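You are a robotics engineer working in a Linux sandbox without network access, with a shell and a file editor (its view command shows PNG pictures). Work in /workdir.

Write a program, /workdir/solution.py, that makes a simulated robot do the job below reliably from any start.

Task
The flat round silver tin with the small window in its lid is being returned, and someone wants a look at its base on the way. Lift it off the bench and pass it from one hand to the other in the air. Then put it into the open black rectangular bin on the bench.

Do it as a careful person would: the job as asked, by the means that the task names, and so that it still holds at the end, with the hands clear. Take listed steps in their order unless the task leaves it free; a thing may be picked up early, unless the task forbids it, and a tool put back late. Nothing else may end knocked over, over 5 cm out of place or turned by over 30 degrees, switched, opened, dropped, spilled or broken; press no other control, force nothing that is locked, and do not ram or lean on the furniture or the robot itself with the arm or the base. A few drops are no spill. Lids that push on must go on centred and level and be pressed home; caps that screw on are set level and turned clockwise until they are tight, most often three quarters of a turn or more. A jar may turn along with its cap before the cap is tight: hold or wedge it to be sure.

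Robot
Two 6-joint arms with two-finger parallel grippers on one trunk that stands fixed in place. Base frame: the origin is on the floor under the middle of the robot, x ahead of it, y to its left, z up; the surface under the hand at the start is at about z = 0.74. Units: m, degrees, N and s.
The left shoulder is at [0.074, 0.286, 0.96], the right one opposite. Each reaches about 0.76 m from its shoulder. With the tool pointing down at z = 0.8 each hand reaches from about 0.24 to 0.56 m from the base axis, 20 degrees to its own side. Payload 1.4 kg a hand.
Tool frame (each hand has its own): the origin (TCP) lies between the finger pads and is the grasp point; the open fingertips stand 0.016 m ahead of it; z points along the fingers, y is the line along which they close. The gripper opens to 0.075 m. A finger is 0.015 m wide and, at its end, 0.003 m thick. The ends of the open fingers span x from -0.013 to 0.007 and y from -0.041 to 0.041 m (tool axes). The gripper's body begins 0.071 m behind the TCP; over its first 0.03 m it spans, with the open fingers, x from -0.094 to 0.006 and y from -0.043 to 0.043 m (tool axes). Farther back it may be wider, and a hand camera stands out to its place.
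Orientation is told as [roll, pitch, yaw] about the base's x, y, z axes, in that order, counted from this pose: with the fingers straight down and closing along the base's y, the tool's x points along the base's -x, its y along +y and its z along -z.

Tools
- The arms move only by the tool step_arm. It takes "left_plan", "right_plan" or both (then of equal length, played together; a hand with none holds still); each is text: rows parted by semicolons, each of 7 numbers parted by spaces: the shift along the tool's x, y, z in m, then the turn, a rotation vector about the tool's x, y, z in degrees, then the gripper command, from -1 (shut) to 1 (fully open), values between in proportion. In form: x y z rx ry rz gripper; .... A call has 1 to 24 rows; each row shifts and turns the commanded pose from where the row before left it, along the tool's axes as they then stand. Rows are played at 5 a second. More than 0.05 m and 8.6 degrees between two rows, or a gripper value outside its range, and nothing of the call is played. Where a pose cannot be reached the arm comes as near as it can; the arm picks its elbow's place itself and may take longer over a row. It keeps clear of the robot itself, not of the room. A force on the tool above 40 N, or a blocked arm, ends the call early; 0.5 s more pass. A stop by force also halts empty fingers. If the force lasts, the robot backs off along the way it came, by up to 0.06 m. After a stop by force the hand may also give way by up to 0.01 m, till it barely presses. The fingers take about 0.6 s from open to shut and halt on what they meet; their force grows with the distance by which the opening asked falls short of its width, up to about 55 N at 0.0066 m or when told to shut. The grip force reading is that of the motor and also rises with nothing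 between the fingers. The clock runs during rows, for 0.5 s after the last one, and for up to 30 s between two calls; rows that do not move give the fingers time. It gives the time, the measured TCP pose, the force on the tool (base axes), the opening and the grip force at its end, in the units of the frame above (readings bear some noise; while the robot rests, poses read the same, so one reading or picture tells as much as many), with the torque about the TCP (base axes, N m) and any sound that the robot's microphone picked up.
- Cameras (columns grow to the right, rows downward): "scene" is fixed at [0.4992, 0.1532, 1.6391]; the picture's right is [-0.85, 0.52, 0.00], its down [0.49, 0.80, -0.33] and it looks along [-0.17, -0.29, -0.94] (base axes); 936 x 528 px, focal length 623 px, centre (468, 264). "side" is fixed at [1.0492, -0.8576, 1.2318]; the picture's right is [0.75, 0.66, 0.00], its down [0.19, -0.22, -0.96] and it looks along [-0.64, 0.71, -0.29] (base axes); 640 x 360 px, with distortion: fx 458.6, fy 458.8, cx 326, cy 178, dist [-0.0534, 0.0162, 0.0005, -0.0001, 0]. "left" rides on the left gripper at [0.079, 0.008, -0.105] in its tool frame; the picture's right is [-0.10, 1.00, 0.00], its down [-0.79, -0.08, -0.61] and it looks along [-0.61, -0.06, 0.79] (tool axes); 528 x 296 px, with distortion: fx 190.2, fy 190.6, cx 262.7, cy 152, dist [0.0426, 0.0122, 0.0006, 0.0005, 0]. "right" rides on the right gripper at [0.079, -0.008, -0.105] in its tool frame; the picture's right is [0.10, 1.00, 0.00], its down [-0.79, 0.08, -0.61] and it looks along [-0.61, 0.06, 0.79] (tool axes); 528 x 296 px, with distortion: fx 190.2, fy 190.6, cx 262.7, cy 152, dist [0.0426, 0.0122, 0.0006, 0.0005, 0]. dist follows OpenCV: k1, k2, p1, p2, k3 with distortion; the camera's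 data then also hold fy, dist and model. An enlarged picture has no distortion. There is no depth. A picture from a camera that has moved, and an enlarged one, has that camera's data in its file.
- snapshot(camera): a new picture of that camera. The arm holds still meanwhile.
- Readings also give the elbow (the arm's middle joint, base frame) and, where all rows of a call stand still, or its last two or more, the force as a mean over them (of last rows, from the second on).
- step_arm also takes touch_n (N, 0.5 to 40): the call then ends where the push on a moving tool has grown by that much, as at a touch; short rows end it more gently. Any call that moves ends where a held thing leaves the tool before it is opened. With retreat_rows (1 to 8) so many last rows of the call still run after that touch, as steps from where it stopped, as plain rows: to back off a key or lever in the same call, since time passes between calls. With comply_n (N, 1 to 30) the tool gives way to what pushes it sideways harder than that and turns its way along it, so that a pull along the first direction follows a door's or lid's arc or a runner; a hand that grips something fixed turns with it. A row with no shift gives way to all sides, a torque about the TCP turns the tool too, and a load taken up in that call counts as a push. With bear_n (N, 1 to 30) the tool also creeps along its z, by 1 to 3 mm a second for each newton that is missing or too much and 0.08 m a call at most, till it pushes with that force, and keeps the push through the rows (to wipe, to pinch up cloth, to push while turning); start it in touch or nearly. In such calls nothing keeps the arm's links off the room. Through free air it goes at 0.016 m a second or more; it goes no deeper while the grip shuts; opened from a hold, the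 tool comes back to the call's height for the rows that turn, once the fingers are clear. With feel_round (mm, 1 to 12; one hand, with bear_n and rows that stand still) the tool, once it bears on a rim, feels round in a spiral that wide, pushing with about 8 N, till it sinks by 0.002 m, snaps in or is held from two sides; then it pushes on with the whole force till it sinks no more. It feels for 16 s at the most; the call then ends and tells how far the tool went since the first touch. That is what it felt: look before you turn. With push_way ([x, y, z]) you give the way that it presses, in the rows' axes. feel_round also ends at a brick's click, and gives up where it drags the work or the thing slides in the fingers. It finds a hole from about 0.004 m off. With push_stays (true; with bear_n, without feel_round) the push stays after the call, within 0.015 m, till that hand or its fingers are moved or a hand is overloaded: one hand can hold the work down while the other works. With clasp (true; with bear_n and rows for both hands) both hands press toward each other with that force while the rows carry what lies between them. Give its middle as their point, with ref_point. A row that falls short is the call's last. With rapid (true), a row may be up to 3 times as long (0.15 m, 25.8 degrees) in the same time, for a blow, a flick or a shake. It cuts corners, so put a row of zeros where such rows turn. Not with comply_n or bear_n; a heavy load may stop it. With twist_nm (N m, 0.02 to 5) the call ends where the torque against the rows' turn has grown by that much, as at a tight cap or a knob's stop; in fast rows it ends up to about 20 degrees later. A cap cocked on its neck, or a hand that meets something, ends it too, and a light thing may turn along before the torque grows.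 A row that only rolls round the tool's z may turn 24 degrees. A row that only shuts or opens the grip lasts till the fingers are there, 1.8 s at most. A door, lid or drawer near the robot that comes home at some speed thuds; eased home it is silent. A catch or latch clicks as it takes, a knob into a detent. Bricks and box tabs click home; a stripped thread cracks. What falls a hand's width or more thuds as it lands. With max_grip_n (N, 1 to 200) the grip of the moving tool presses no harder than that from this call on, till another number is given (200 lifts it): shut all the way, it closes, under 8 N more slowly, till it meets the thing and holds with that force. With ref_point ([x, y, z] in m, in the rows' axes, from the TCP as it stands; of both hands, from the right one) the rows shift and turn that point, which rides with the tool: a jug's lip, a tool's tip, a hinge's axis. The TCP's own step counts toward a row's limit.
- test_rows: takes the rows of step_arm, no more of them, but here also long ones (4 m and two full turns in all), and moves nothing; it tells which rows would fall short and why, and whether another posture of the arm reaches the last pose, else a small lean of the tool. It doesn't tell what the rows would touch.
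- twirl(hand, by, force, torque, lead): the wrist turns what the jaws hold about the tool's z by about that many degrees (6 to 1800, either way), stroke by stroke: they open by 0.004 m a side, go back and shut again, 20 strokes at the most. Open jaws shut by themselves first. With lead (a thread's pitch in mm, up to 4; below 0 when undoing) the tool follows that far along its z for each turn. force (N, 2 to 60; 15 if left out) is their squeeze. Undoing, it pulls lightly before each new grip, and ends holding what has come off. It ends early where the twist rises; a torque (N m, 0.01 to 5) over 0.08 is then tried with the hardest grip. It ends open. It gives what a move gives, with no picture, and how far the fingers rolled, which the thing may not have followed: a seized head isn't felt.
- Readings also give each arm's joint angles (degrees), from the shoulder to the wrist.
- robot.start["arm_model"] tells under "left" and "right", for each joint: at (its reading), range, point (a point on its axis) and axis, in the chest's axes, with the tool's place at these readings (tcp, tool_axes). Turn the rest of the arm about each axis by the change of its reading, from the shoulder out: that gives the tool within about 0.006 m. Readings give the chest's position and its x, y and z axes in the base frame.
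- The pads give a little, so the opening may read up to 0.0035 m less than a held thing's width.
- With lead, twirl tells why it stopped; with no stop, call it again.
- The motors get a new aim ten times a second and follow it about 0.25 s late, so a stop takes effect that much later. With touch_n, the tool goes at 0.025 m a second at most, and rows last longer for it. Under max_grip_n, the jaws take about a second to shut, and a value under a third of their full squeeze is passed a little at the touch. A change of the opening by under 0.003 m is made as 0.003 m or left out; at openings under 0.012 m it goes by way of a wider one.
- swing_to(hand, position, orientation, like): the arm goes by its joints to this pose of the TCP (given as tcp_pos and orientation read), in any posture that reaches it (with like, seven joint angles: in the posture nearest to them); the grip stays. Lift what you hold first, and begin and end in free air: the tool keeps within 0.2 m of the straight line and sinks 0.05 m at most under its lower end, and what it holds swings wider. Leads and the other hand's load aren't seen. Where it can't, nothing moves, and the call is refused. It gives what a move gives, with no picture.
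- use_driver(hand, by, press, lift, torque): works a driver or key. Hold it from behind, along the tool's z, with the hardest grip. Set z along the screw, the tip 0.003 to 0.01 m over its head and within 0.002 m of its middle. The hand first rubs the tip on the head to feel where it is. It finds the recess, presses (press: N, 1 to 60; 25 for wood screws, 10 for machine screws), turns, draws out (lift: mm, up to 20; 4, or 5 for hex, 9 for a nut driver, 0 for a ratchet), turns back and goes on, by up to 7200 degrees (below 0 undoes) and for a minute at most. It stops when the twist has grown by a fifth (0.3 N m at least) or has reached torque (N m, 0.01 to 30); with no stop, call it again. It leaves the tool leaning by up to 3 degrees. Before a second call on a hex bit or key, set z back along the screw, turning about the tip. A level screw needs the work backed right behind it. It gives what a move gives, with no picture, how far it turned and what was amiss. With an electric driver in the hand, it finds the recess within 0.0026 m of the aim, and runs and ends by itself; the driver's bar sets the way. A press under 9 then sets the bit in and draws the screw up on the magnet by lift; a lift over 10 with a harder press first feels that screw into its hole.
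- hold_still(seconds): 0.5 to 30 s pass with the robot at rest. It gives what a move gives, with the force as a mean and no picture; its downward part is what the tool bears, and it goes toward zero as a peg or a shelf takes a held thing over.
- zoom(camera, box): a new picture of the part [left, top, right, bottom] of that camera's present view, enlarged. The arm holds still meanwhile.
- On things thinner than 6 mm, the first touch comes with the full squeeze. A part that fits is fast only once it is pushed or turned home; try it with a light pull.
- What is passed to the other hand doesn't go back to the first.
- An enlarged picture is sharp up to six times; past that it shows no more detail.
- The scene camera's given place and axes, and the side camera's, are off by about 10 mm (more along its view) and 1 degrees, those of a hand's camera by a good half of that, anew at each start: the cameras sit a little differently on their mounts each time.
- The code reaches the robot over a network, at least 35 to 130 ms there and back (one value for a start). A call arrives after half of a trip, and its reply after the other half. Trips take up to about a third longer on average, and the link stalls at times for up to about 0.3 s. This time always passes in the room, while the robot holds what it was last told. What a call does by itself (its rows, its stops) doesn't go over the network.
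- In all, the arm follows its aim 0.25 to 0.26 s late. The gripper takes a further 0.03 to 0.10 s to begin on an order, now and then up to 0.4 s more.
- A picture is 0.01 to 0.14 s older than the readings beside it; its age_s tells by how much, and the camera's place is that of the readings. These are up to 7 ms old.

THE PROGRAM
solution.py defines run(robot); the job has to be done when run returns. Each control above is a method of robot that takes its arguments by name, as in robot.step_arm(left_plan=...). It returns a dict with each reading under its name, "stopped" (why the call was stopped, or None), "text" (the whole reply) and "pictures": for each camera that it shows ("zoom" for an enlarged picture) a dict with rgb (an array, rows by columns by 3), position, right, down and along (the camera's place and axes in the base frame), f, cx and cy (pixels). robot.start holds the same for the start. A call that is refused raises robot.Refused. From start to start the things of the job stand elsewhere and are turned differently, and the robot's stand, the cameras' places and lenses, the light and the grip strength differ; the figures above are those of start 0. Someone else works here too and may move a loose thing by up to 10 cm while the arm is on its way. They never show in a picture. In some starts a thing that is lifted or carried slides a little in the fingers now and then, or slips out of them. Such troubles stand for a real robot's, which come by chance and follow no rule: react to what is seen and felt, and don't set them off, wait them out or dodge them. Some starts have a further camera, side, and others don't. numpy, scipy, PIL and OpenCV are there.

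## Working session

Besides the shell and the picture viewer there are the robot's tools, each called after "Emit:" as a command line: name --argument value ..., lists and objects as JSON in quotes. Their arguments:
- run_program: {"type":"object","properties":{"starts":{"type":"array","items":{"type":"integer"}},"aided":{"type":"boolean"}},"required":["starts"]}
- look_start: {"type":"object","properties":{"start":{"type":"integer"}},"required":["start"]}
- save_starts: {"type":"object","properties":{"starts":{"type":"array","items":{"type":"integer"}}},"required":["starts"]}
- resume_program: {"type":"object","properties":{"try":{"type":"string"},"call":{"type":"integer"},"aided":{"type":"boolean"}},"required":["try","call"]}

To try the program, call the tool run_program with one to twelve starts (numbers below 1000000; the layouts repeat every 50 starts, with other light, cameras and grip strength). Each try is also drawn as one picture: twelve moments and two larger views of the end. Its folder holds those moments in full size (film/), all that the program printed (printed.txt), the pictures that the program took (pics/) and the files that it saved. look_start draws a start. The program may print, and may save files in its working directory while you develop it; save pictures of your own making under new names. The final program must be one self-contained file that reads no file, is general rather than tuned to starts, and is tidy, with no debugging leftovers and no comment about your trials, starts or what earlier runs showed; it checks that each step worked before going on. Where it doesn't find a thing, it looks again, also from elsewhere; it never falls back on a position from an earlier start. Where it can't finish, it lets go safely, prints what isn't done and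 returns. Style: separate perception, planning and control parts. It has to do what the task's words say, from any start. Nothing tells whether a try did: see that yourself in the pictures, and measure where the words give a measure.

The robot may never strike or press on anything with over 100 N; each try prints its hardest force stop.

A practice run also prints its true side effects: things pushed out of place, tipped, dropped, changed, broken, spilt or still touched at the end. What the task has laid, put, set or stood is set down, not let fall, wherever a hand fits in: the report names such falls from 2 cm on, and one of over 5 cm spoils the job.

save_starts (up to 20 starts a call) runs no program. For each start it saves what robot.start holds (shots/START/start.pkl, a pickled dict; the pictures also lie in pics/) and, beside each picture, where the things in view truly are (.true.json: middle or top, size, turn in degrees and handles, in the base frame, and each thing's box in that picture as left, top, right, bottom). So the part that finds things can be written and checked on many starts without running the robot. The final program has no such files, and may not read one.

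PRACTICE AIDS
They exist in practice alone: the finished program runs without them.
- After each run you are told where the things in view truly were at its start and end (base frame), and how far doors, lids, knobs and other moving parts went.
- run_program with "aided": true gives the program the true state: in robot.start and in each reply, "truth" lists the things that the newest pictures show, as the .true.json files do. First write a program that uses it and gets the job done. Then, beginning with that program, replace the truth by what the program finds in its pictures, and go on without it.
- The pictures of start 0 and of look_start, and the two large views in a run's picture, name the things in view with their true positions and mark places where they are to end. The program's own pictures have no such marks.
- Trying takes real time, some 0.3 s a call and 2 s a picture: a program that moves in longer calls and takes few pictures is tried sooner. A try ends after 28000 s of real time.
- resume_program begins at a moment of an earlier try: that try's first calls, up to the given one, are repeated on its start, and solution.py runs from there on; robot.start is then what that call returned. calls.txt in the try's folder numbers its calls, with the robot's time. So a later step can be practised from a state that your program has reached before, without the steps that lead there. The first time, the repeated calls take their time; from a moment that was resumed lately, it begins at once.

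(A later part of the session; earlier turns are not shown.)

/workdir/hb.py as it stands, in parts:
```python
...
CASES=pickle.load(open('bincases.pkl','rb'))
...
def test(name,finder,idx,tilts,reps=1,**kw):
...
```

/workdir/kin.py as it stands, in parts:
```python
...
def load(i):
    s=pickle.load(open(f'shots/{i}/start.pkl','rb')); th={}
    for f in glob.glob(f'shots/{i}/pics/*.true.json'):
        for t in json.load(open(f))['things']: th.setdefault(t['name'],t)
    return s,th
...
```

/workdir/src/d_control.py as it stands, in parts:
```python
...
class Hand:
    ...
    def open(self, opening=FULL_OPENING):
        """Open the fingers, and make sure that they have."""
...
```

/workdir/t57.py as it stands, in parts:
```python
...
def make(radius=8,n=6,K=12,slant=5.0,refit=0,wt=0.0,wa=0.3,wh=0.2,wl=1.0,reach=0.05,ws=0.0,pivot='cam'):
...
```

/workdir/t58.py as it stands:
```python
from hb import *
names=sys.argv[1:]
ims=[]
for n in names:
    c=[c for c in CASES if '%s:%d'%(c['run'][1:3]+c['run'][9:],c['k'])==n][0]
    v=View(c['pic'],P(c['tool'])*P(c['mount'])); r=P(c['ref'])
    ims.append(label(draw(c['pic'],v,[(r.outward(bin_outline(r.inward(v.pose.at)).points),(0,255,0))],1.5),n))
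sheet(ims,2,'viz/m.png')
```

Emit:
run_program --starts '[601,673,696,699,651,652,657,660,663,676,679,693]' --aided true

```text
start 601: the program ran to its end; ended at 95 s after 70 calls; force stops 0; side effects: none; picture: runs/034_start601/film.png
truly, at the start (base frame, m): desiccant tin middle [0.488, -0.237, 0.752], turned 61.0 degrees; returns bin middle [0.435, 0.135, 0.775], turned 115.0 degrees; lithium cell middle [0.568, -0.32, 0.749], turned -83.0 degrees; lithium cell middle [0.612, -0.32, 0.749], turned -88.0 degrees; keystone jack middle [0.566, -0.42, 0.755], turned -98.0 degrees; keystone jack middle [0.567, -0.451, 0.755], turned -107.0 degrees; lithium cell middle [0.656, -0.32, 0.749], turned -93.0 degrees; keystone jack middle [0.618, -0.422, 0.755], turned -108.0 degrees; keystone jack middle [0.571, -0.487, 0.755], turned -114.0 degrees; keystone jack middle [0.616, -0.455, 0.755], turned -97.0 degrees
truly, at the end (base frame, m): desiccant tin middle [0.502, 0.133, 0.756], turned -131.0 degrees; returns bin middle [0.435, 0.135, 0.775], turned 115.0 degrees; lithium cell middle [0.568, -0.32, 0.749], turned -83.0 degrees; white test lead middle [0.551, 0.374, 0.743]; keystone jack middle [0.566, -0.42, 0.755], turned -98.0 degrees; keystone jack middle [0.567, -0.451, 0.755], turned -107.0 degrees; lithium cell middle [0.612, -0.32, 0.749], turned -88.0 degrees; keystone jack middle [0.571, -0.487, 0.755], turned -114.0 degrees; white lead second plug middle [0.532, 0.523, 0.746], turned 0.0 degrees; keystone jack middle [0.618, -0.422, 0.755], turned -108.0 degrees; white lead first plug middle [0.572, 0.498, 0.746], turned 0.0 degrees; green test lead middle [0.621, 0.374, 0.743]; keystone jack middle [0.616,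 -0.455, 0.755], turned -97.0 degrees; jacks bin middle [0.615, -0.46, 0.762], turned -90.0 degrees; lithium cell middle [0.656, -0.32, 0.749], turned -93.0 degrees; keystone jack middle [0.62, -0.491, 0.755], turned -65.0 degrees
truly, parts that move: cell tester test button slides from 0 (shut) to 3 (open) mm: -0 at the start, -0 to -0 on the way, -0 at the end; insert press power switch turns from -24 (shut) to 24 (open) degrees: -24 at the start, -24 to -24 on the way, -24 at the end; insert press handle slides from 0 (shut) to 62 (open) mm: -0 at the start, -0 to -0 on the way, -0 at the end
Done: the tin was passed from hand to hand and lies in the bin.

start 673: the program ran to its end; ended at 85 s after 60 calls; force stops 0; side effects: none; picture: runs/034_start673/film.png
truly, at the start (base frame, m): desiccant tin middle [0.488, -0.129, 0.752], turned 143.0 degrees; returns bin middle [0.473, 0.106, 0.775], turned 5.0 degrees; keystone jack middle [0.521, -0.437, 0.755], turned -114.0 degrees; keystone jack middle [0.517, -0.401, 0.755], turned -107.0 degrees; keystone jack middle [0.516, -0.37, 0.755], turned -98.0 degrees; keystone jack middle [0.57, -0.441, 0.755], turned -65.0 degrees; jacks bin middle [0.565, -0.41, 0.762], turned -90.0 degrees; keystone jack middle [0.566, -0.405, 0.755], turned -97.0 degrees; dead cells bin middle [0.565, -0.555, 0.762], turned -90.0 degrees; keystone jack middle [0.568, -0.372, 0.755], turned -108.0 degrees; lithium cell middle [0.518, -0.27, 0.749], turned -83.0 degrees; white test lead middle [0.501, 0.424, 0.743]; insert press power switch middle [0.684, 0.072, 0.795], turned to -24.0 degrees (shut -24.0, open 24.0); lithium cell middle [0.562, -0.27, 0.749], turned -88.0 degrees; insert press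 handle middle [0.753, 0.14, 0.957], slid to -0.0 (shut 0.0, open 0.062)
truly, at the end (base frame, m): desiccant tin middle [0.498, 0.065, 0.756], turned -117.0 degrees; returns bin middle [0.473, 0.106, 0.775], turned 5.0 degrees; keystone jack middle [0.516, -0.37, 0.755], turned -98.0 degrees; keystone jack middle [0.517, -0.401, 0.755], turned -107.0 degrees; lithium cell middle [0.518, -0.27, 0.749], turned -83.0 degrees; white test lead middle [0.501, 0.424, 0.743]; keystone jack middle [0.521, -0.437, 0.755], turned -114.0 degrees; keystone jack middle [0.568, -0.372, 0.755], turned -108.0 degrees; lithium cell middle [0.562, -0.27, 0.749], turned -88.0 degrees; keystone jack middle [0.566, -0.405, 0.755], turned -97.0 degrees; jacks bin middle [0.565, -0.41, 0.762], turned -90.0 degrees; keystone jack middle [0.57, -0.441, 0.755], turned -65.0 degrees; green test lead middle [0.571, 0.424, 0.743]; lithium cell middle [0.606, -0.27, 0.749], turned -93.0 degrees; white lead first plug middle [0.522, 0.548, 0.746], turned 0.0 degrees; dead cells bin middle [0.565, -0.555, 0.762], turned -90.0 degrees
truly, parts that move: insert press power switch turns from -24 (shut) to 24 (open) degrees: -24 at the start, -24 to -24 on the way, -24 at the end; insert press handle slides from 0 (shut) to 62 (open) mm: -0 at the start, -0 to -0 on the way, -0 at the end; cell tester test button slides from 0 (shut) to 3 (open) mm: -0 at the start, -0 to -0 on the way, -0 at the end
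Done: the tin was passed from hand to hand and lies in the bin.

start 696: the program ran to its end; ended at 83 s after 60 calls; force stops 0; side effects: none; picture: runs/034_start696/film.png
truly, at the start (base frame, m): desiccant tin middle [0.647, -0.185, 0.752], turned 34.0 degrees; returns bin middle [0.53, 0.035, 0.775], turned 167.0 degrees; lithium cell middle [0.568, -0.37, 0.749], turned -83.0 degrees; lithium cell middle [0.612, -0.37, 0.749], turned -88.0 degrees; keystone jack middle [0.566, -0.47, 0.755], turned -98.0 degrees; lithium cell middle [0.656, -0.37, 0.749], turned -93.0 degrees; keystone jack middle [0.567, -0.501, 0.755], turned -107.0 degrees
truly, at the end (base frame, m): desiccant tin middle [0.54, -0.015, 0.756], turned 132.0 degrees; returns bin middle [0.53, 0.035, 0.775], turned 167.0 degrees; white test lead middle [0.551, 0.324, 0.743]; lithium cell middle [0.568, -0.37, 0.749], turned -83.0 degrees; white lead first plug middle [0.572, 0.448, 0.746], turned 0.0 degrees; keystone jack middle [0.566, -0.47, 0.755], turned -98.0 degrees; lithium cell middle [0.612, -0.37, 0.749], turned -88.0 degrees; green test lead middle [0.621, 0.324, 0.743]; keystone jack middle [0.567, -0.501, 0.755], turned -107.0 degrees; green lead second plug middle [0.602, 0.473, 0.746], turned 0.0 degrees; keystone jack middle [0.571, -0.537, 0.755], turned -114.0 degrees; keystone jack middle [0.618, -0.472, 0.755], turned -108.0 degrees; green lead first plug middle [0.642, 0.448, 0.746], turned 0.0 degrees; lithium cell middle [0.656, -0.37, 0.749], turned -93.0 degrees; keystone jack middle [0.616, -0.505, 0.755], turned -97.0 degrees; jacks bin middle [0.615, -0.51, 0.762], turned -90.0 degrees
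truly, parts that move: insert press power switch turns from -24 (shut) to 24 (open) degrees: -24 at the start, -24 to -24 on the way, -24 at the end; cell tester test button slides from 0 (shut) to 3 (open) mm: -0 at the start, -0 to -0 on the way, -0 at the end; insert press handle slides from 0 (shut) to 62 (open) mm: -0 at the start, -0 to -0 on the way, -0 at the end; cable tester test button slides from 0 (shut) to 3 (open) mm: -0 at the start, -0 to -0 on the way, -0 at the end
Done: the tin was passed from hand to hand and lies in the bin.

start 699: the program ran to its end; ended at 79 s after 64 calls; force stops 0; side effects: none; picture: runs/034_start699/film.png
truly, at the start (base frame, m): desiccant tin middle [0.515, -0.142, 0.752], turned -150.0 degrees; returns bin middle [0.469, 0.102, 0.775], turned 144.0 degrees; keystone jack middle [0.571, -0.437, 0.755], turned -114.0 degrees; keystone jack middle [0.567, -0.401, 0.755], turned -107.0 degrees; keystone jack middle [0.566, -0.37, 0.755], turned -98.0 degrees; keystone jack middle [0.62, -0.441, 0.755], turned -65.0 degrees; jacks bin middle [0.615, -0.41, 0.762], turned -90.0 degrees; keystone jack middle [0.616, -0.405, 0.755], turned -97.0 degrees; dead cells bin middle [0.615, -0.555, 0.762], turned -90.0 degrees; keystone jack middle [0.618, -0.372, 0.755], turned -108.0 degrees; lithium cell middle [0.568, -0.27, 0.749], turned -83.0 degrees
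truly, at the end (base frame, m): desiccant tin middle [0.442, 0.055, 0.756], turned -142.0 degrees; returns bin middle [0.469, 0.102, 0.775], turned 144.0 degrees; keystone jack middle [0.566, -0.37, 0.755], turned -98.0 degrees; keystone jack middle [0.567, -0.401, 0.755], turned -107.0 degrees; white test lead middle [0.551, 0.424, 0.743]; lithium cell middle [0.568, -0.27, 0.749], turned -83.0 degrees; keystone jack middle [0.571, -0.437, 0.755], turned -114.0 degrees; keystone jack middle [0.618, -0.372, 0.755], turned -108.0 degrees; lithium cell middle [0.612, -0.27, 0.749], turned -88.0 degrees; keystone jack middle [0.616, -0.405, 0.755], turned -97.0 degrees; jacks bin middle [0.615, -0.41, 0.762], turned -90.0 degrees; keystone jack middle [0.62, -0.441, 0.755], turned -65.0 degrees; green test lead middle [0.621, 0.424, 0.743]; white lead second plug middle [0.532, 0.573, 0.746], turned 0.0 degrees; white lead first plug middle [0.572, 0.548, 0.746], turned 0.0 degrees; lithium cell middle [0.656, -0.27, 0.749], turned -93.0 degrees
truly, parts that move: insert press power switch turns from -24 (shut) to 24 (open) degrees: -24 at the start, -24 to -24 on the way, -24 at the end; cell tester test button slides from 0 (shut) to 3 (open) mm: -0 at the start, -0 to -0 on the way, -0 at the end; insert press handle slides from 0 (shut) to 62 (open) mm: -0 at the start, -0 to -0 on the way, -0 at the end
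Done: the tin was passed from hand to hand and lies in the bin.

start 651: the program ran to its end; ended at 81 s after 63 calls; force stops 0; side effects: none; picture: runs/034_start651/film.png
truly, at the start (base frame, m): desiccant tin middle [0.488, -0.237, 0.752], turned 61.0 degrees; returns bin middle [0.435, 0.135, 0.775], turned 115.0 degrees; keystone jack middle [0.567, -0.451, 0.755], turned -107.0 degrees; keystone jack middle [0.571, -0.487, 0.755], turned -114.0 degrees; keystone jack middle [0.566, -0.42, 0.755], turned -98.0 degrees; lithium cell middle [0.568, -0.32, 0.749], turned -83.0 degrees; keystone jack middle [0.616, -0.455, 0.755], turned -97.0 degrees; jacks bin middle [0.615, -0.46, 0.762], turned -90.0 degrees
truly, at the end (base frame, m): desiccant tin middle [0.499, 0.143, 0.756], turned -131.0 degrees; returns bin middle [0.435, 0.135, 0.775], turned 115.0 degrees; lithium cell middle [0.568, -0.32, 0.749], turned -83.0 degrees; white test lead middle [0.551, 0.374, 0.743]; keystone jack middle [0.567, -0.451, 0.755], turned -107.0 degrees; lithium cell middle [0.612, -0.32, 0.749], turned -88.0 degrees; keystone jack middle [0.571, -0.487, 0.755], turned -114.0 degrees; white lead second plug middle [0.532, 0.523, 0.746], turned 0.0 degrees; keystone jack middle [0.618, -0.422, 0.755], turned -108.0 degrees; white lead first plug middle [0.572, 0.498, 0.746], turned 0.0 degrees; green test lead middle [0.621, 0.374, 0.743]; jacks bin middle [0.615, -0.46, 0.762], turned -90.0 degrees; lithium cell middle [0.656, -0.32, 0.749], turned -93.0 degrees; keystone jack middle [0.62, -0.491, 0.755], turned -65.0 degrees; green lead second plug middle [0.602, 0.523, 0.746], turned 0.0 degrees; green lead first plug middle [0.642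, 0.498, 0.746], turned 0.0 degrees
truly, parts that move: cell tester test button slides from 0 (shut) to 3 (open) mm: -0 at the start, -0 to -0 on the way, -0 at the end; insert press power switch turns from -24 (shut) to 24 (open) degrees: -24 at the start, -24 to -24 on the way, -24 at the end; insert press handle slides from 0 (shut) to 62 (open) mm: -0 at the start, -0 to -0 on the way, -0 at the end
Done: the tin was passed from hand to hand and lies in the bin.

start 652: the program ran to its end; ended at 82 s after 62 calls; force stops 0; side effects: none; picture: runs/034_start652/film.png
truly, at the start (base frame, m): desiccant tin middle [0.412, -0.2, 0.752], turned 130.0 degrees; returns bin middle [0.446, 0.025, 0.775], turned 55.0 degrees; lithium cell middle [0.568, -0.37, 0.749], turned -83.0 degrees; lithium cell middle [0.612, -0.37, 0.749], turned -88.0 degrees; keystone jack middle [0.566, -0.47, 0.755], turned -98.0 degrees; lithium cell middle [0.656, -0.37, 0.749], turned -93.0 degrees; keystone jack middle [0.567, -0.501, 0.755], turned -107.0 degrees
truly, at the end (base frame, m): desiccant tin middle [0.487, -0.004, 0.756], turned -88.0 degrees; returns bin middle [0.446, 0.025, 0.775], turned 55.0 degrees; white test lead middle [0.551, 0.324, 0.743]; lithium cell middle [0.568, -0.37, 0.749], turned -83.0 degrees; white lead second plug middle [0.532, 0.473, 0.746], turned 0.0 degrees; keystone jack middle [0.566, -0.47, 0.755], turned -98.0 degrees; white lead first plug middle [0.572, 0.448, 0.746], turned 0.0 degrees; lithium cell middle [0.612, -0.37, 0.749], turned -88.0 degrees; keystone jack middle [0.567, -0.501, 0.755], turned -107.0 degrees; green test lead middle [0.621, 0.324, 0.743]; keystone jack middle [0.571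, -0.537, 0.755], turned -114.0 degrees; keystone jack middle [0.618, -0.472, 0.755], turned -108.0 degrees; lithium cell middle [0.656, -0.37, 0.749], turned -93.0 degrees; keystone jack middle [0.616, -0.505, 0.755], turned -97.0 degrees; jacks bin middle [0.615, -0.51, 0.762], turned -90.0 degrees; green lead first plug middle [0.642, 0.448, 0.746], turned 0.0 degrees
truly, parts that move: insert press power switch turns from -24 (shut) to 24 (open) degrees: -24 at the start, -24 to -24 on the way, -24 at the end; insert press handle slides from 0 (shut) to 62 (open) mm: -0 at the start, -0 to -0 on the way, -0 at the end
Done: the tin was passed from hand to hand and lies in the bin.

start 657: the program ran to its end; ended at 81 s after 61 calls; force stops 0; side effects: none; picture: runs/034_start657/film.png
truly, at the start (base frame, m): desiccant tin middle [0.551, -0.213, 0.752], turned 6.0 degrees; returns bin middle [0.479, 0.161, 0.775], turned -96.0 degrees; keystone jack middle [0.567, -0.451, 0.755], turned -107.0 degrees; keystone jack middle [0.571, -0.487, 0.755], turned -114.0 degrees; keystone jack middle [0.566, -0.42, 0.755], turned -98.0 degrees; white test lead middle [0.551, 0.374, 0.743]; lithium cell middle [0.568, -0.32, 0.749], turned -83.0 degrees; keystone jack middle [0.616, -0.455, 0.755], turned -97.0 degrees; jacks bin middle [0.615, -0.46, 0.762], turned -90.0 degrees; keystone jack middle [0.62, -0.491, 0.755], turned -65.0 degrees; keystone jack middle [0.618, -0.422, 0.755], turned -108.0 degrees
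truly, at the end (base frame, m): desiccant tin middle [0.512, 0.16, 0.756], turned 174.0 degrees; returns bin middle [0.479, 0.161, 0.775], turned -96.0 degrees; white test lead middle [0.551, 0.374, 0.743]; lithium cell middle [0.568, -0.32, 0.749], turned -83.0 degrees; keystone jack middle [0.567, -0.451, 0.755], turned -107.0 degrees; white lead second plug middle [0.532, 0.523, 0.746], turned 0.0 degrees; keystone jack middle [0.571, -0.487, 0.755], turned -114.0 degrees; lithium cell middle [0.612, -0.32, 0.749], turned -88.0 degrees; white lead first plug middle [0.572, 0.498, 0.746], turned 0.0 degrees; green test lead middle [0.621, 0.374, 0.743]; keystone jack middle [0.618, -0.422, 0.755], turned -108.0 degrees; keystone jack middle [0.616, -0.455, 0.755], turned -97.0 degrees; jacks bin middle [0.615, -0.46, 0.762], turned -90.0 degrees; green lead second plug middle [0.602, 0.523, 0.746], turned 0.0 degrees; keystone jack middle [0.62, -0.491, 0.755], turned -65.0 degrees; lithium cell middle [0.656, -0.32, 0.749], turned -93.0 degrees
truly, parts that move: insert press power switch turns from -24 (shut) to 24 (open) degrees: -24 at the start, -24 to -24 on the way, -24 at the end; cell tester test button slides from 0 (shut) to 3 (open) mm: -0 at the start, -0 to -0 on the way, -0 at the end; insert press handle slides from 0 (shut) to 62 (open) mm: -0 at the start, -0 to -0 on the way, -0 at the end
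Done: the tin was passed from hand to hand and lies in the bin.

start 660: the program ran to its end; ended at 83 s after 65 calls; force stops 0; side effects: none; picture: runs/034_start660/film.png
truly, at the start (base frame, m): desiccant tin middle [0.714, -0.109, 0.752], turned -99.0 degrees; returns bin middle [0.489, 0.084, 0.775], turned -61.0 degrees; lithium cell middle [0.618, -0.32, 0.749], turned -83.0 degrees
truly, at the end (base frame, m): desiccant tin middle [0.453, 0.052, 0.756], turned -38.0 degrees; returns bin middle [0.489, 0.084, 0.775], turned -61.0 degrees; white test lead middle [0.601, 0.374, 0.743]; lithium cell middle [0.618, -0.32, 0.749], turned -83.0 degrees; keystone jack middle [0.616, -0.42, 0.755], turned -98.0 degrees; keystone jack middle [0.617, -0.451, 0.755], turned -107.0 degrees; white lead second plug middle [0.582, 0.523, 0.746], turned 0.0 degrees; keystone jack middle [0.621, -0.488, 0.755], turned -114.0 degrees; lithium cell middle [0.662, -0.32, 0.749], turned -88.0 degrees; white lead first plug middle [0.622, 0.498, 0.746], turned 0.0 degrees; keystone jack middle [0.668, -0.422, 0.755], turned -108.0 degrees; green test lead middle [0.671, 0.374, 0.743]; keystone jack middle [0.666, -0.455, 0.755], turned -97.0 degrees; jacks bin middle [0.665, -0.46, 0.762], turned -90.0 degrees; keystone jack middle [0.67, -0.491, 0.755], turned -65.0 degrees; lithium cell middle [0.706, -0.32, 0.749], turned -93.0 degrees
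truly, parts that move: insert press power switch turns from -24 (shut) to 24 (open) degrees: -24 at the start, -24 to -24 on the way, -24 at the end; cell tester test button slides from 0 (shut) to 3 (open) mm: -0 at the start, -0 to -0 on the way, -0 at the end; insert press handle slides from 0 (shut) to 62 (open) mm: -0 at the start, -0 to -0 on the way, -0 at the end
Done: the tin was passed from hand to hand and lies in the bin.

start 663: the program ran to its end; ended at 80 s after 60 calls; force stops 0; side effects: none; picture: runs/034_start663/film.png
truly, at the start (base frame, m): desiccant tin middle [0.593, -0.063, 0.752], turned 125.0 degrees; returns bin middle [0.536, 0.09, 0.775], turned -103.0 degrees; white test lead middle [0.551, 0.324, 0.743]; lithium cell middle [0.568, -0.37, 0.749], turned -83.0 degrees; green test lead middle [0.621, 0.324, 0.743]
truly, at the end (base frame, m): desiccant tin middle [0.575, 0.075, 0.756], turned -121.0 degrees; returns bin middle [0.536, 0.09, 0.775], turned -103.0 degrees; white test lead middle [0.551, 0.324, 0.743]; lithium cell middle [0.568, -0.37, 0.749], turned -83.0 degrees; white lead second plug middle [0.532, 0.473, 0.746], turned 0.0 degrees; keystone jack middle [0.566, -0.47, 0.755], turned -98.0 degrees; white lead first plug middle [0.572, 0.448, 0.746], turned 0.0 degrees; lithium cell middle [0.612, -0.37, 0.749], turned -88.0 degrees; keystone jack middle [0.567, -0.501, 0.755], turned -107.0 degrees; green test lead middle [0.621, 0.324, 0.743]; keystone jack middle [0.571, -0.537, 0.755], turned -114.0 degrees; green lead second plug middle [0.602, 0.473, 0.746], turned 0.0 degrees; keystone jack middle [0.618, -0.472, 0.755], turned -108.0 degrees; lithium cell middle [0.656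, -0.37, 0.749], turned -93.0 degrees; keystone jack middle [0.616, -0.505, 0.755], turned -97.0 degrees; jacks bin middle [0.615, -0.51, 0.762], turned -90.0 degrees
truly, parts that move: insert press power switch turns from -24 (shut) to 24 (open) degrees: -24 at the start, -24 to -24 on the way, -24 at the end; insert press handle slides from 0 (shut) to 62 (open) mm: -0 at the start, -0 to -0 on the way, -0 at the end; cell tester test button slides from 0 (shut) to 3 (open) mm: -0 at the start, -0 to -0 on the way, -0 at the end; label printer print button slides from 0 (shut) to 3 (open) mm: -0 at the start, -0 to -0 on the way, -0 at the end
Done: the tin was passed from hand to hand and lies in the bin.

start 676: the program ran to its end; ended at 116 s after 93 calls; force stops 0; side effects: none; picture: runs/034_start676/film.png
truly, at the start (base frame, m): desiccant tin middle [0.548, -0.1, 0.752], turned 10.0 degrees; returns bin middle [0.542, 0.115, 0.775], turned -89.0 degrees; lithium cell middle [0.618, -0.27, 0.749], turned -83.0 degrees
truly, at the end (base frame, m): desiccant tin middle [0.581, 0.107, 0.756], turned 176.0 degrees; returns bin middle [0.542, 0.115, 0.775], turned -89.0 degrees; keystone jack middle [0.616, -0.37, 0.755], turned -98.0 degrees; keystone jack middle [0.617, -0.401, 0.755], turned -107.0 degrees; white test lead middle [0.601, 0.424, 0.743]; lithium cell middle [0.618, -0.27, 0.749], turned -83.0 degrees; keystone jack middle [0.621, -0.438, 0.755], turned -114.0 degrees; keystone jack middle [0.668, -0.372, 0.755], turned -108.0 degrees; lithium cell middle [0.662, -0.27, 0.749], turned -88.0 degrees; keystone jack middle [0.666, -0.405, 0.755], turned -97.0 degrees; jacks bin middle [0.665, -0.41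, 0.762], turned -90.0 degrees; keystone jack middle [0.67, -0.441, 0.755], turned -65.0 degrees; green test lead middle [0.671, 0.424, 0.743]; white lead first plug middle [0.622, 0.548, 0.746], turned 0.0 degrees; lithium cell middle [0.706, -0.27, 0.749], turned -93.0 degrees
truly, parts that move: insert press power switch turns from -24 (shut) to 24 (open) degrees: -24 at the start, -24 to -24 on the way, -24 at the end; cell tester test button slides from 0 (shut) to 3 (open) mm: -0 at the start, -0 to -0 on the way, -0 at the end; insert press handle slides from 0 (shut) to 62 (open) mm: -0 at the start, -0 to -0 on the way, -0 at the end
Setback: the tin slipped out of the right hand.
Done: the tin was passed from hand to hand and lies in the bin.

start 679: the program ran to its end; ended at 91 s after 67 calls; force stops 0; side effects: none; picture: runs/034_start679/film.png
truly, at the start (base frame, m): desiccant tin middle [0.527, -0.117, 0.752], turned 68.0 degrees; returns bin middle [0.52, 0.087, 0.775], turned -74.0 degrees
truly, at the end (base frame, m): desiccant tin middle [0.581, 0.081, 0.756], turned -137.0 degrees; returns bin middle [0.52, 0.087, 0.775], turned -74.0 degrees; white test lead middle [0.601, 0.324, 0.743]; lithium cell middle [0.618, -0.37, 0.749], turned -83.0 degrees; white lead second plug latch tab middle [0.582, 0.475, 0.753], turned to -0.0 degrees (shut 0.0, open 7.0); white lead second plug middle [0.582, 0.473, 0.746], turned 0.0 degrees; keystone jack middle [0.616, -0.47, 0.755], turned -98.0 degrees; white lead first plug middle [0.622, 0.448, 0.746], turned 0.0 degrees; keystone jack middle [0.617, -0.501, 0.755], turned -107.0 degrees; lithium cell middle [0.662, -0.37, 0.749], turned -88.0 degrees;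 green test lead middle [0.671, 0.324, 0.743]; keystone jack middle [0.621, -0.538, 0.755], turned -114.0 degrees; green lead second plug middle [0.652, 0.473, 0.746], turned 0.0 degrees; keystone jack middle [0.668, -0.472, 0.755], turned -108.0 degrees; keystone jack middle [0.666, -0.505, 0.755], turned -97.0 degrees; lithium cell middle [0.706, -0.37, 0.749], turned -93.0 degrees
truly, parts that move: white lead second plug latch tab turns from 0 (shut) to 7 (open) degrees: -0 at the start, -0 to -0 on the way, -0 at the end; insert press power switch turns from -24 (shut) to 24 (open) degrees: -24 at the start, -24 to -24 on the way, -24 at the end; insert press handle slides from 0 (shut) to 62 (open) mm: -0 at the start, -0 to -0 on the way, -0 at the end
Done: the tin was passed from hand to hand and lies in the bin.

start 693: the program ran to its end; ended at 80 s after 58 calls; force stops 0; side effects: none; picture: runs/034_start693/film.png
truly, at the start (base frame, m): desiccant tin middle [0.668, -0.18, 0.752], turned 150.0 degrees; returns bin middle [0.503, 0.05, 0.775], turned -106.0 degrees; lithium cell middle [0.618, -0.32, 0.749], turned -83.0 degrees
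truly, at the end (base frame, m): desiccant tin middle [0.543, 0.025, 0.756], turned -63.0 degrees; returns bin middle [0.503, 0.05, 0.775], turned -106.0 degrees; white test lead middle [0.601, 0.374, 0.743]; lithium cell middle [0.618, -0.32, 0.749], turned -83.0 degrees; keystone jack middle [0.616, -0.42, 0.755], turned -98.0 degrees; keystone jack middle [0.617, -0.451, 0.755], turned -107.0 degrees; white lead second plug middle [0.582, 0.523, 0.746], turned 0.0 degrees; keystone jack middle [0.621, -0.488, 0.755], turned -114.0 degrees; lithium cell middle [0.662, -0.32, 0.749], turned -88.0 degrees; white lead first plug middle [0.622, 0.498, 0.746], turned 0.0 degrees; keystone jack middle [0.668, -0.422, 0.755], turned -108.0 degrees; green test lead middle [0.671, 0.374, 0.743]; keystone jack middle [0.666, -0.455, 0.755], turned -97.0 degrees; jacks bin middle [0.665, -0.46, 0.762], turned -90.0 degrees; keystone jack middle [0.67, -0.491, 0.755], turned -65.0 degrees; lithium cell middle [0.706, -0.32, 0.749], turned -93.0 degrees
truly, parts that move: insert press power switch turns from -24 (shut) to 24 (open) degrees: -24 at the start, -24 to -24 on the way, -24 at the end; cell tester test button slides from 0 (shut) to 3 (open) mm: -0 at the start, -0 to -0 on the way, -0 at the end; insert press handle slides from 0 (shut) to 62 (open) mm: -0 at the start, -0 to -0 on the way, -0 at the end
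Done: the tin was passed from hand to hand and lies in the bin.
```

```bash
cd /workdir && python3 mkbin.py | cut -c5-; python3 t58.py 34601:$(grep -B2 "## follow bin" runs/034_start601/dev.txt | grep snapshot | head -1 | awk '{print $1}') $(python3 - <<'EOF'
import pickle
C=pickle.load(open('/workdir/bincases.pkl','rb')); seen=set(); out=[]
for c in C:
    if c['run'].startswith('034') and c['run'] not in seen:
        seen.add(c['run']); out.append('%s:%d'%(c['run'][1:3]+c['run'][9:],c['k']))
print(' '.join(out[1:6]))
EOF
)
```

```text
start601 45 left h 279 lean -11 tilt 10.5 err [-2.7 -1.1 -2. ] sight 1.00 fit 0.67 like 0.91
start601 51 left h 166 lean -23 tilt 12.7 err [3.1 8.  2.6] sight 0.54 fit 0.79 like 0.48
start601 54 left h 140 lean -25 tilt 12.4 err [2.9 2.8 1.6] sight 0.49 fit 0.77 like 0.41
start601 59 left h 120 lean -25 tilt 12.3 err [2.1 0.3 0.6] sight 0.48 fit 0.76 like 0.42
start651 44 left h 262 lean -19 tilt 10.9 err [0.3 2.6 1.5] sight 1.00 fit 0.80 like 0.91
start651 48 left h 162 lean -25 tilt 10.7 err [ 0.3 -0.2  0.3] sight 0.63 fit 0.69 like 0.48
start651 52 left h 143 lean -26 tilt 12.2 err [0.8 5.1 3.4] sight 0.60 fit 0.81 like 0.47
start651 55 left h 117 lean -27 tilt 12.4 err [-0.1  8.5  6.2] sight 0.51 fit 0.82 like 0.41
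start652 44 left h 218 lean -20 tilt 0.4 err [-7.5  1.1  0. ] sight 0.98 fit 0.72 like 0.90
start652 48 left h 171 lean -19 tilt 2.1 err [0.3 0.5 0.5] sight 0.76 fit 0.82 like 0.88
start652 50 left h 143 lean -21 tilt 2.2 err [ 0.2 -0.3  0.6] sight 0.73 fit 0.78 like 0.79
start652 52 left h 122 lean -21 tilt 1.6 err [-1.8 -0.1  0.1] sight 0.76 fit 0.73 like 0.73
start657 44 left h 212 lean -20 tilt 4.3 err [ 1.3 -0.5  5.7] sight 0.99 fit 0.80 like 0.94
start657 48 left h 168 lean -17 tilt 4.7 err [0.7 1.  3.2] sight 0.73 fit 0.70 like 0.78
start657 50 left h 145 lean -17 tilt 4.6 err [-0.   1.2  1.3] sight 0.71 fit 0.73 like 0.65
start657 52 left h 122 lean -17 tilt 4.4 err [-0.   0.2  0.8] sight 0.66 fit 0.75 like 0.59
start660 50 left h 236 lean 0 tilt 1.0 err [-1.3  3.3  0.6] sight 0.98 fit 0.72 like 0.93
start660 53 left h 175 lean -1 tilt 1.4 err [-0.1  1.3  0.7] sight 0.66 fit 0.85 like 0.80
start660 55 left h 149 lean -1 tilt 1.5 err [-0.2  0.5  0.4] sight 0.65 fit 0.80 like 0.72
start660 57 left h 127 lean -1 tilt 1.7 err [-0.5 -0.2 -0.3] sight 0.59 fit 0.72 like 0.66
start663 45 left h 216 lean -20 tilt 1.2 err [-0.6 -2.4  1.4] sight 1.00 fit 0.73 like 0.92
start663 48 left h 177 lean -19 tilt 1.9 err [-0.7  0.2 -0.2] sight 0.71 fit 0.72 like 0.71
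start663 50 left h 148 lean -19 tilt 2.2 err [-0.2  1.1  0.5] sight 0.68 fit 0.66 like 0.64
start663 52 left h 122 lean -19 tilt 2.4 err [-0.1  0.1  0.6] sight 0.64 fit 0.73 like 0.53
start673 43 left h 228 lean -1 tilt 0.3 err [ 0.7 -2.   0.9] sight 1.00 fit 0.91 like 0.96
start673 47 left h 166 lean -18 tilt 1.5 err [0.4 1.  0.1] sight 0.71 fit 0.91 like 0.82
start673 49 left h 143 lean -18 tilt 1.4 err [-2.1 -0.2 -0.6] sight 0.75 fit 0.84 like 0.73
start673 51 left h 122 lean -18 tilt 1.9 err [-1.1  1.9  1.3] sight 0.70 fit 0.82 like 0.67
start676 72 left h 190 lean -19 tilt 2.3 err [ 2.  -0.1  5.4] sight 1.00 fit 0.77 like 0.90
start676 75 left h 174 lean -19 tilt 2.0 err [-0.9  0.6 -0.2] sight 0.69 fit 0.79 like 0.79
start676 77 left h 146 lean -19 tilt 2.1 err [-0.2  0.   0.3] sight 0.68 fit 0.79 like 0.75
start676 79 left h 121 lean -19 tilt 1.9 err [-0.6 -0.3 -0.7] sight 0.63 fit 0.79 like 0.55
start679 48 left h 184 lean -20 tilt 1.2 err [-0.1 -2.1  4. ] sight 0.96 fit 0.77 like 0.93
start679 51 left h 175 lean -16 tilt 1.1 err [-1.   1.7  2.4] sight 0.63 fit 0.72 like 0.62
start679 53 left h 149 lean -16 tilt 1.2 err [-0.4  1.5  2.5] sight 0.56 fit 0.73 like 0.42
start679 55 left h 119 lean -17 tilt 1.8 err [0.1 3.2 0.9] sight 0.47 fit 0.77 like 0.34
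start693 41 left h 181 lean -19 tilt 4.3 err [2.4 0.5 2.8] sight 0.99 fit 0.74 like 0.89
start693 45 left h 168 lean -14 tilt 3.7 err [-0.2  0.9  0.8] sight 0.64 fit 0.77 like 0.76
start693 47 left h 147 lean -14 tilt 3.7 err [-0.8  1.3  1.5] sight 0.62 fit 0.75 like 0.70
start693 49 left h 123 lean -14 tilt 3.6 err [-0.5  1.4  1.5] sight 0.61 fit 0.78 like 0.56
start696 41 left h 235 lean -2 tilt 4.0 err [-2.8  4.3  1. ] sight 1.00 fit 0.82 like 0.97
start696 45 left h 160 lean -21 tilt 4.5 err [-0.9 -1.9 -1. ] sight 0.75 fit 0.62 like 0.66
start696 49 left h 141 lean -22 tilt 4.9 err [-0.4 -2.3 -0.4] sight 0.70 fit 0.61 like 0.56
start696 52 left h 119 lean -23 tilt 4.9 err [ 0.4 -0.3  1.4] sight 0.68 fit 0.75 like 0.55
start699 49 left h 229 lean 0 tilt 8.3 err [-2.3  0.5  1.3] sight 0.84 fit 0.79 like 0.82
start699 52 left h 168 lean -7 tilt 8.2 err [-1.  -1.3  0.4] sight 0.69 fit 0.73 like 0.76
start699 54 left h 144 lean -7 tilt 8.3 err [-0.9 -1.2  0.1] sight 0.64 fit 0.68 like 0.69
start699 56 left h 121 lean -7 tilt 8.4 err [-0.4 -0.4  0.7] sight 0.62 fit 0.72 like 0.61
```

View /workdir/viz/m.png

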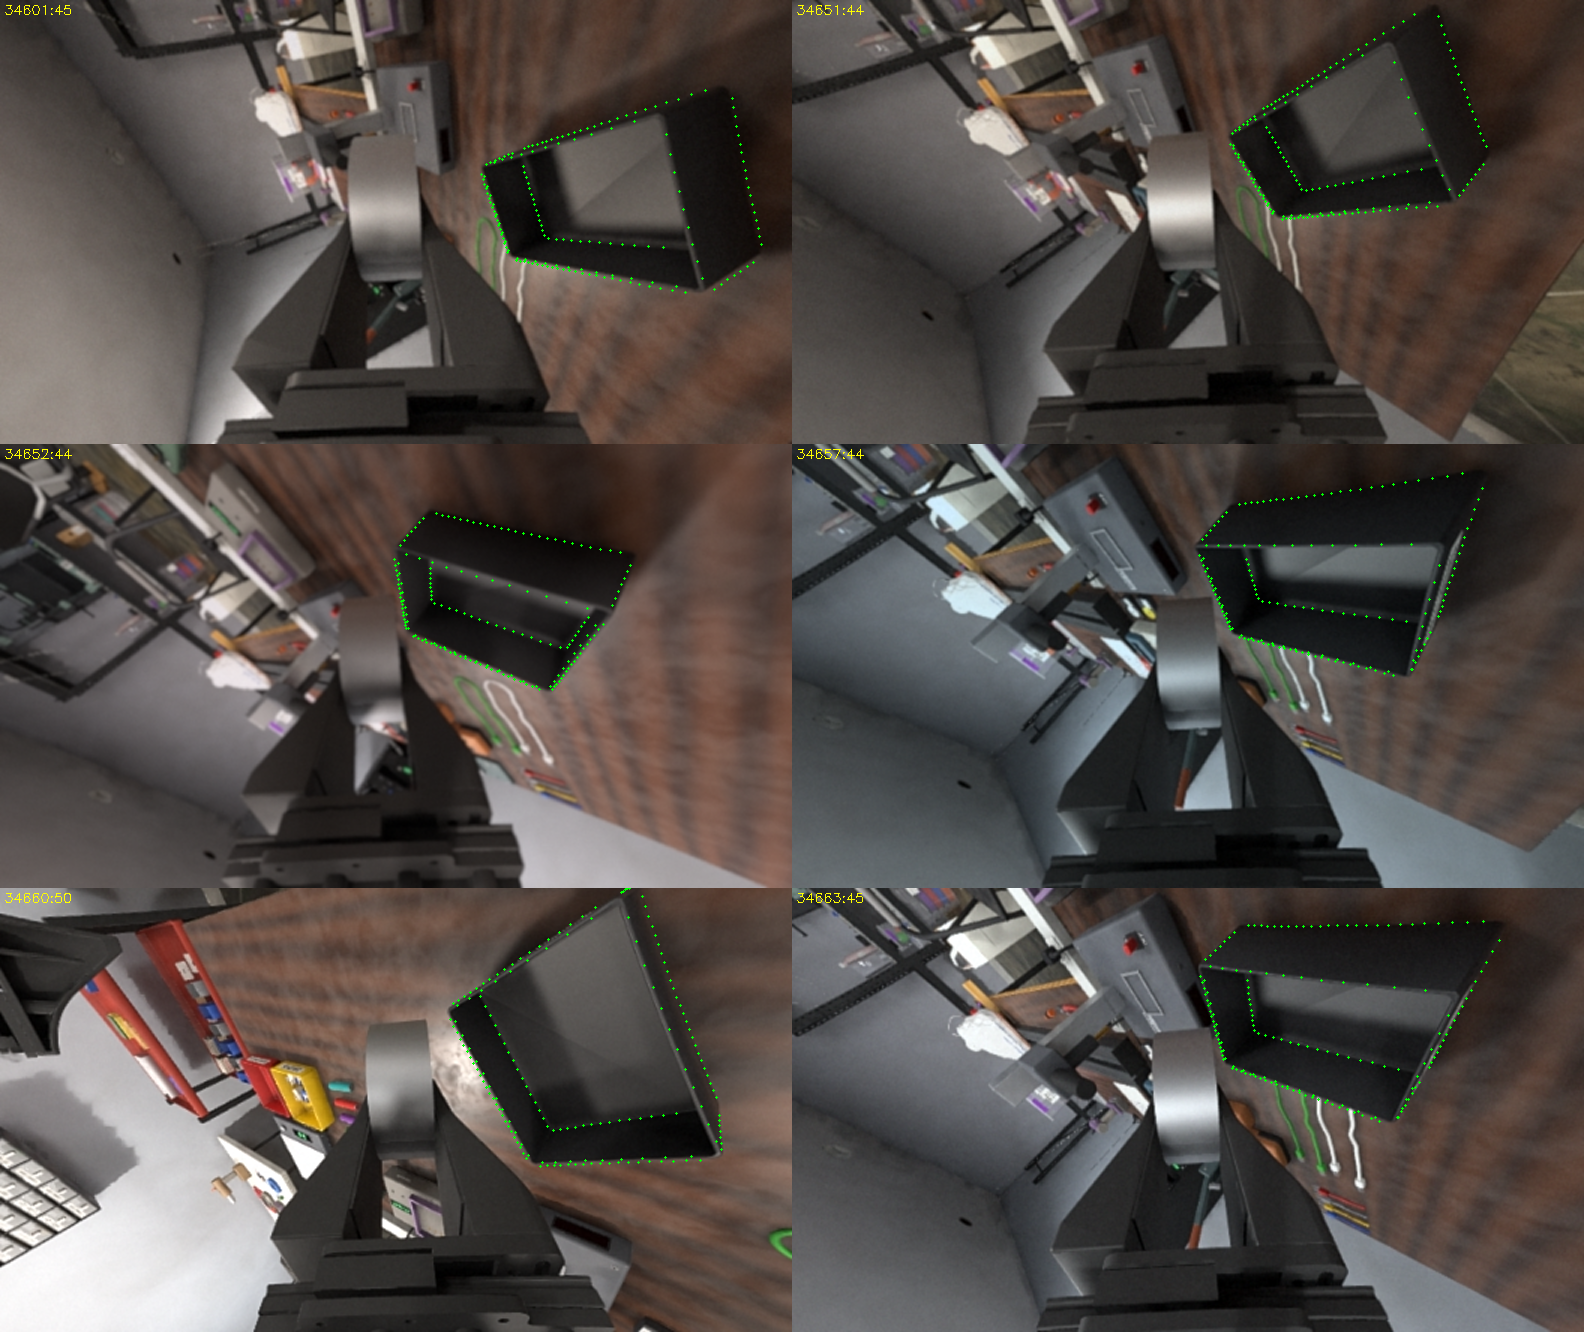

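```bash
cd /workdir && cat > t64.py <<'EOF'
from t57 import *
seen=set(); OV=[]
for i,c in enumerate(CASES):
    if c['run'].startswith('034') and c['run'] not in seen: seen.add(c['run']); OV.append(i)
CL=[i for i,c in enumerate(CASES) if c['run'][:3] in('033','034') and c['rel'][2]<.178]
if __name__=='__main__':
    test('old',old,OV,[4,8,12,16],reps=4)
    test('tips wrist',make(refit=3,pivot='wrist'),OV,[12,16],reps=4)
    test('old close',old,CL,[2,5],reps=2,off=.005)
EOF
time python3 t64.py
```

```text
old tilt  4: n 48 none 0  >10mm 1  >20mm 0  med 0.5 p90 2.5  tilt p90 0.6  0.8s [('34699:49', 19)]
old tilt  8: n 48 none 0  >10mm 2  >20mm 0  med 0.6 p90 4.9  tilt p90 0.8  0.6s []
old tilt 12: n 48 none 4  >10mm 8  >20mm 1  med 1.8 p90 16.2  tilt p90 3.2  0.8s [('34652:44', 24), ('34652:44', 19), ('34657:44', -1), ('34657:44', -1), ('34660:50', 17), ('34660:50', 18), ('34660:50', 18), ('34676:72', -1)]
old tilt 16: n 48 none 21  >10mm 8  >20mm 5  med 6.8 p90 24.2  tilt p90 3.6  0.9s [('34601:45', -1), ('34651:44', -1), ('34651:44', 58), ('34652:44', -1), ('34652:44', -1), ('34652:44', -1), ('34657:44', 19), ('34657:44', -1)]
tips wrist tilt 12: n 48 none 0  >10mm 0  >20mm 0  med 0.6 p90 2.7  tilt p90 0.5  1.0s []
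tips wrist tilt 16: n 48 none 2  >10mm 4  >20mm 2  med 0.8 p90 6.6  tilt p90 0.9  1.0s [('34651:44', 54), ('34651:44', -1), ('34652:44', 43), ('34676:72', -1)]
old close tilt  2: n 116 none 1  >10mm 1  >20mm 0  med 0.3 p90 3.2  tilt p90 0.7  0.6s [('34651:48', 15), ('34679:55', -1)]
old close tilt  5: n 116 none 0  >10mm 4  >20mm 1  med 0.4 p90 4.1  tilt p90 1.0  0.7s [('34651:48', 16), ('34679:53', 23), ('34679:55', 17)]
real	3m22.296s
user	6m16.624s
sys	0m19.003s
```

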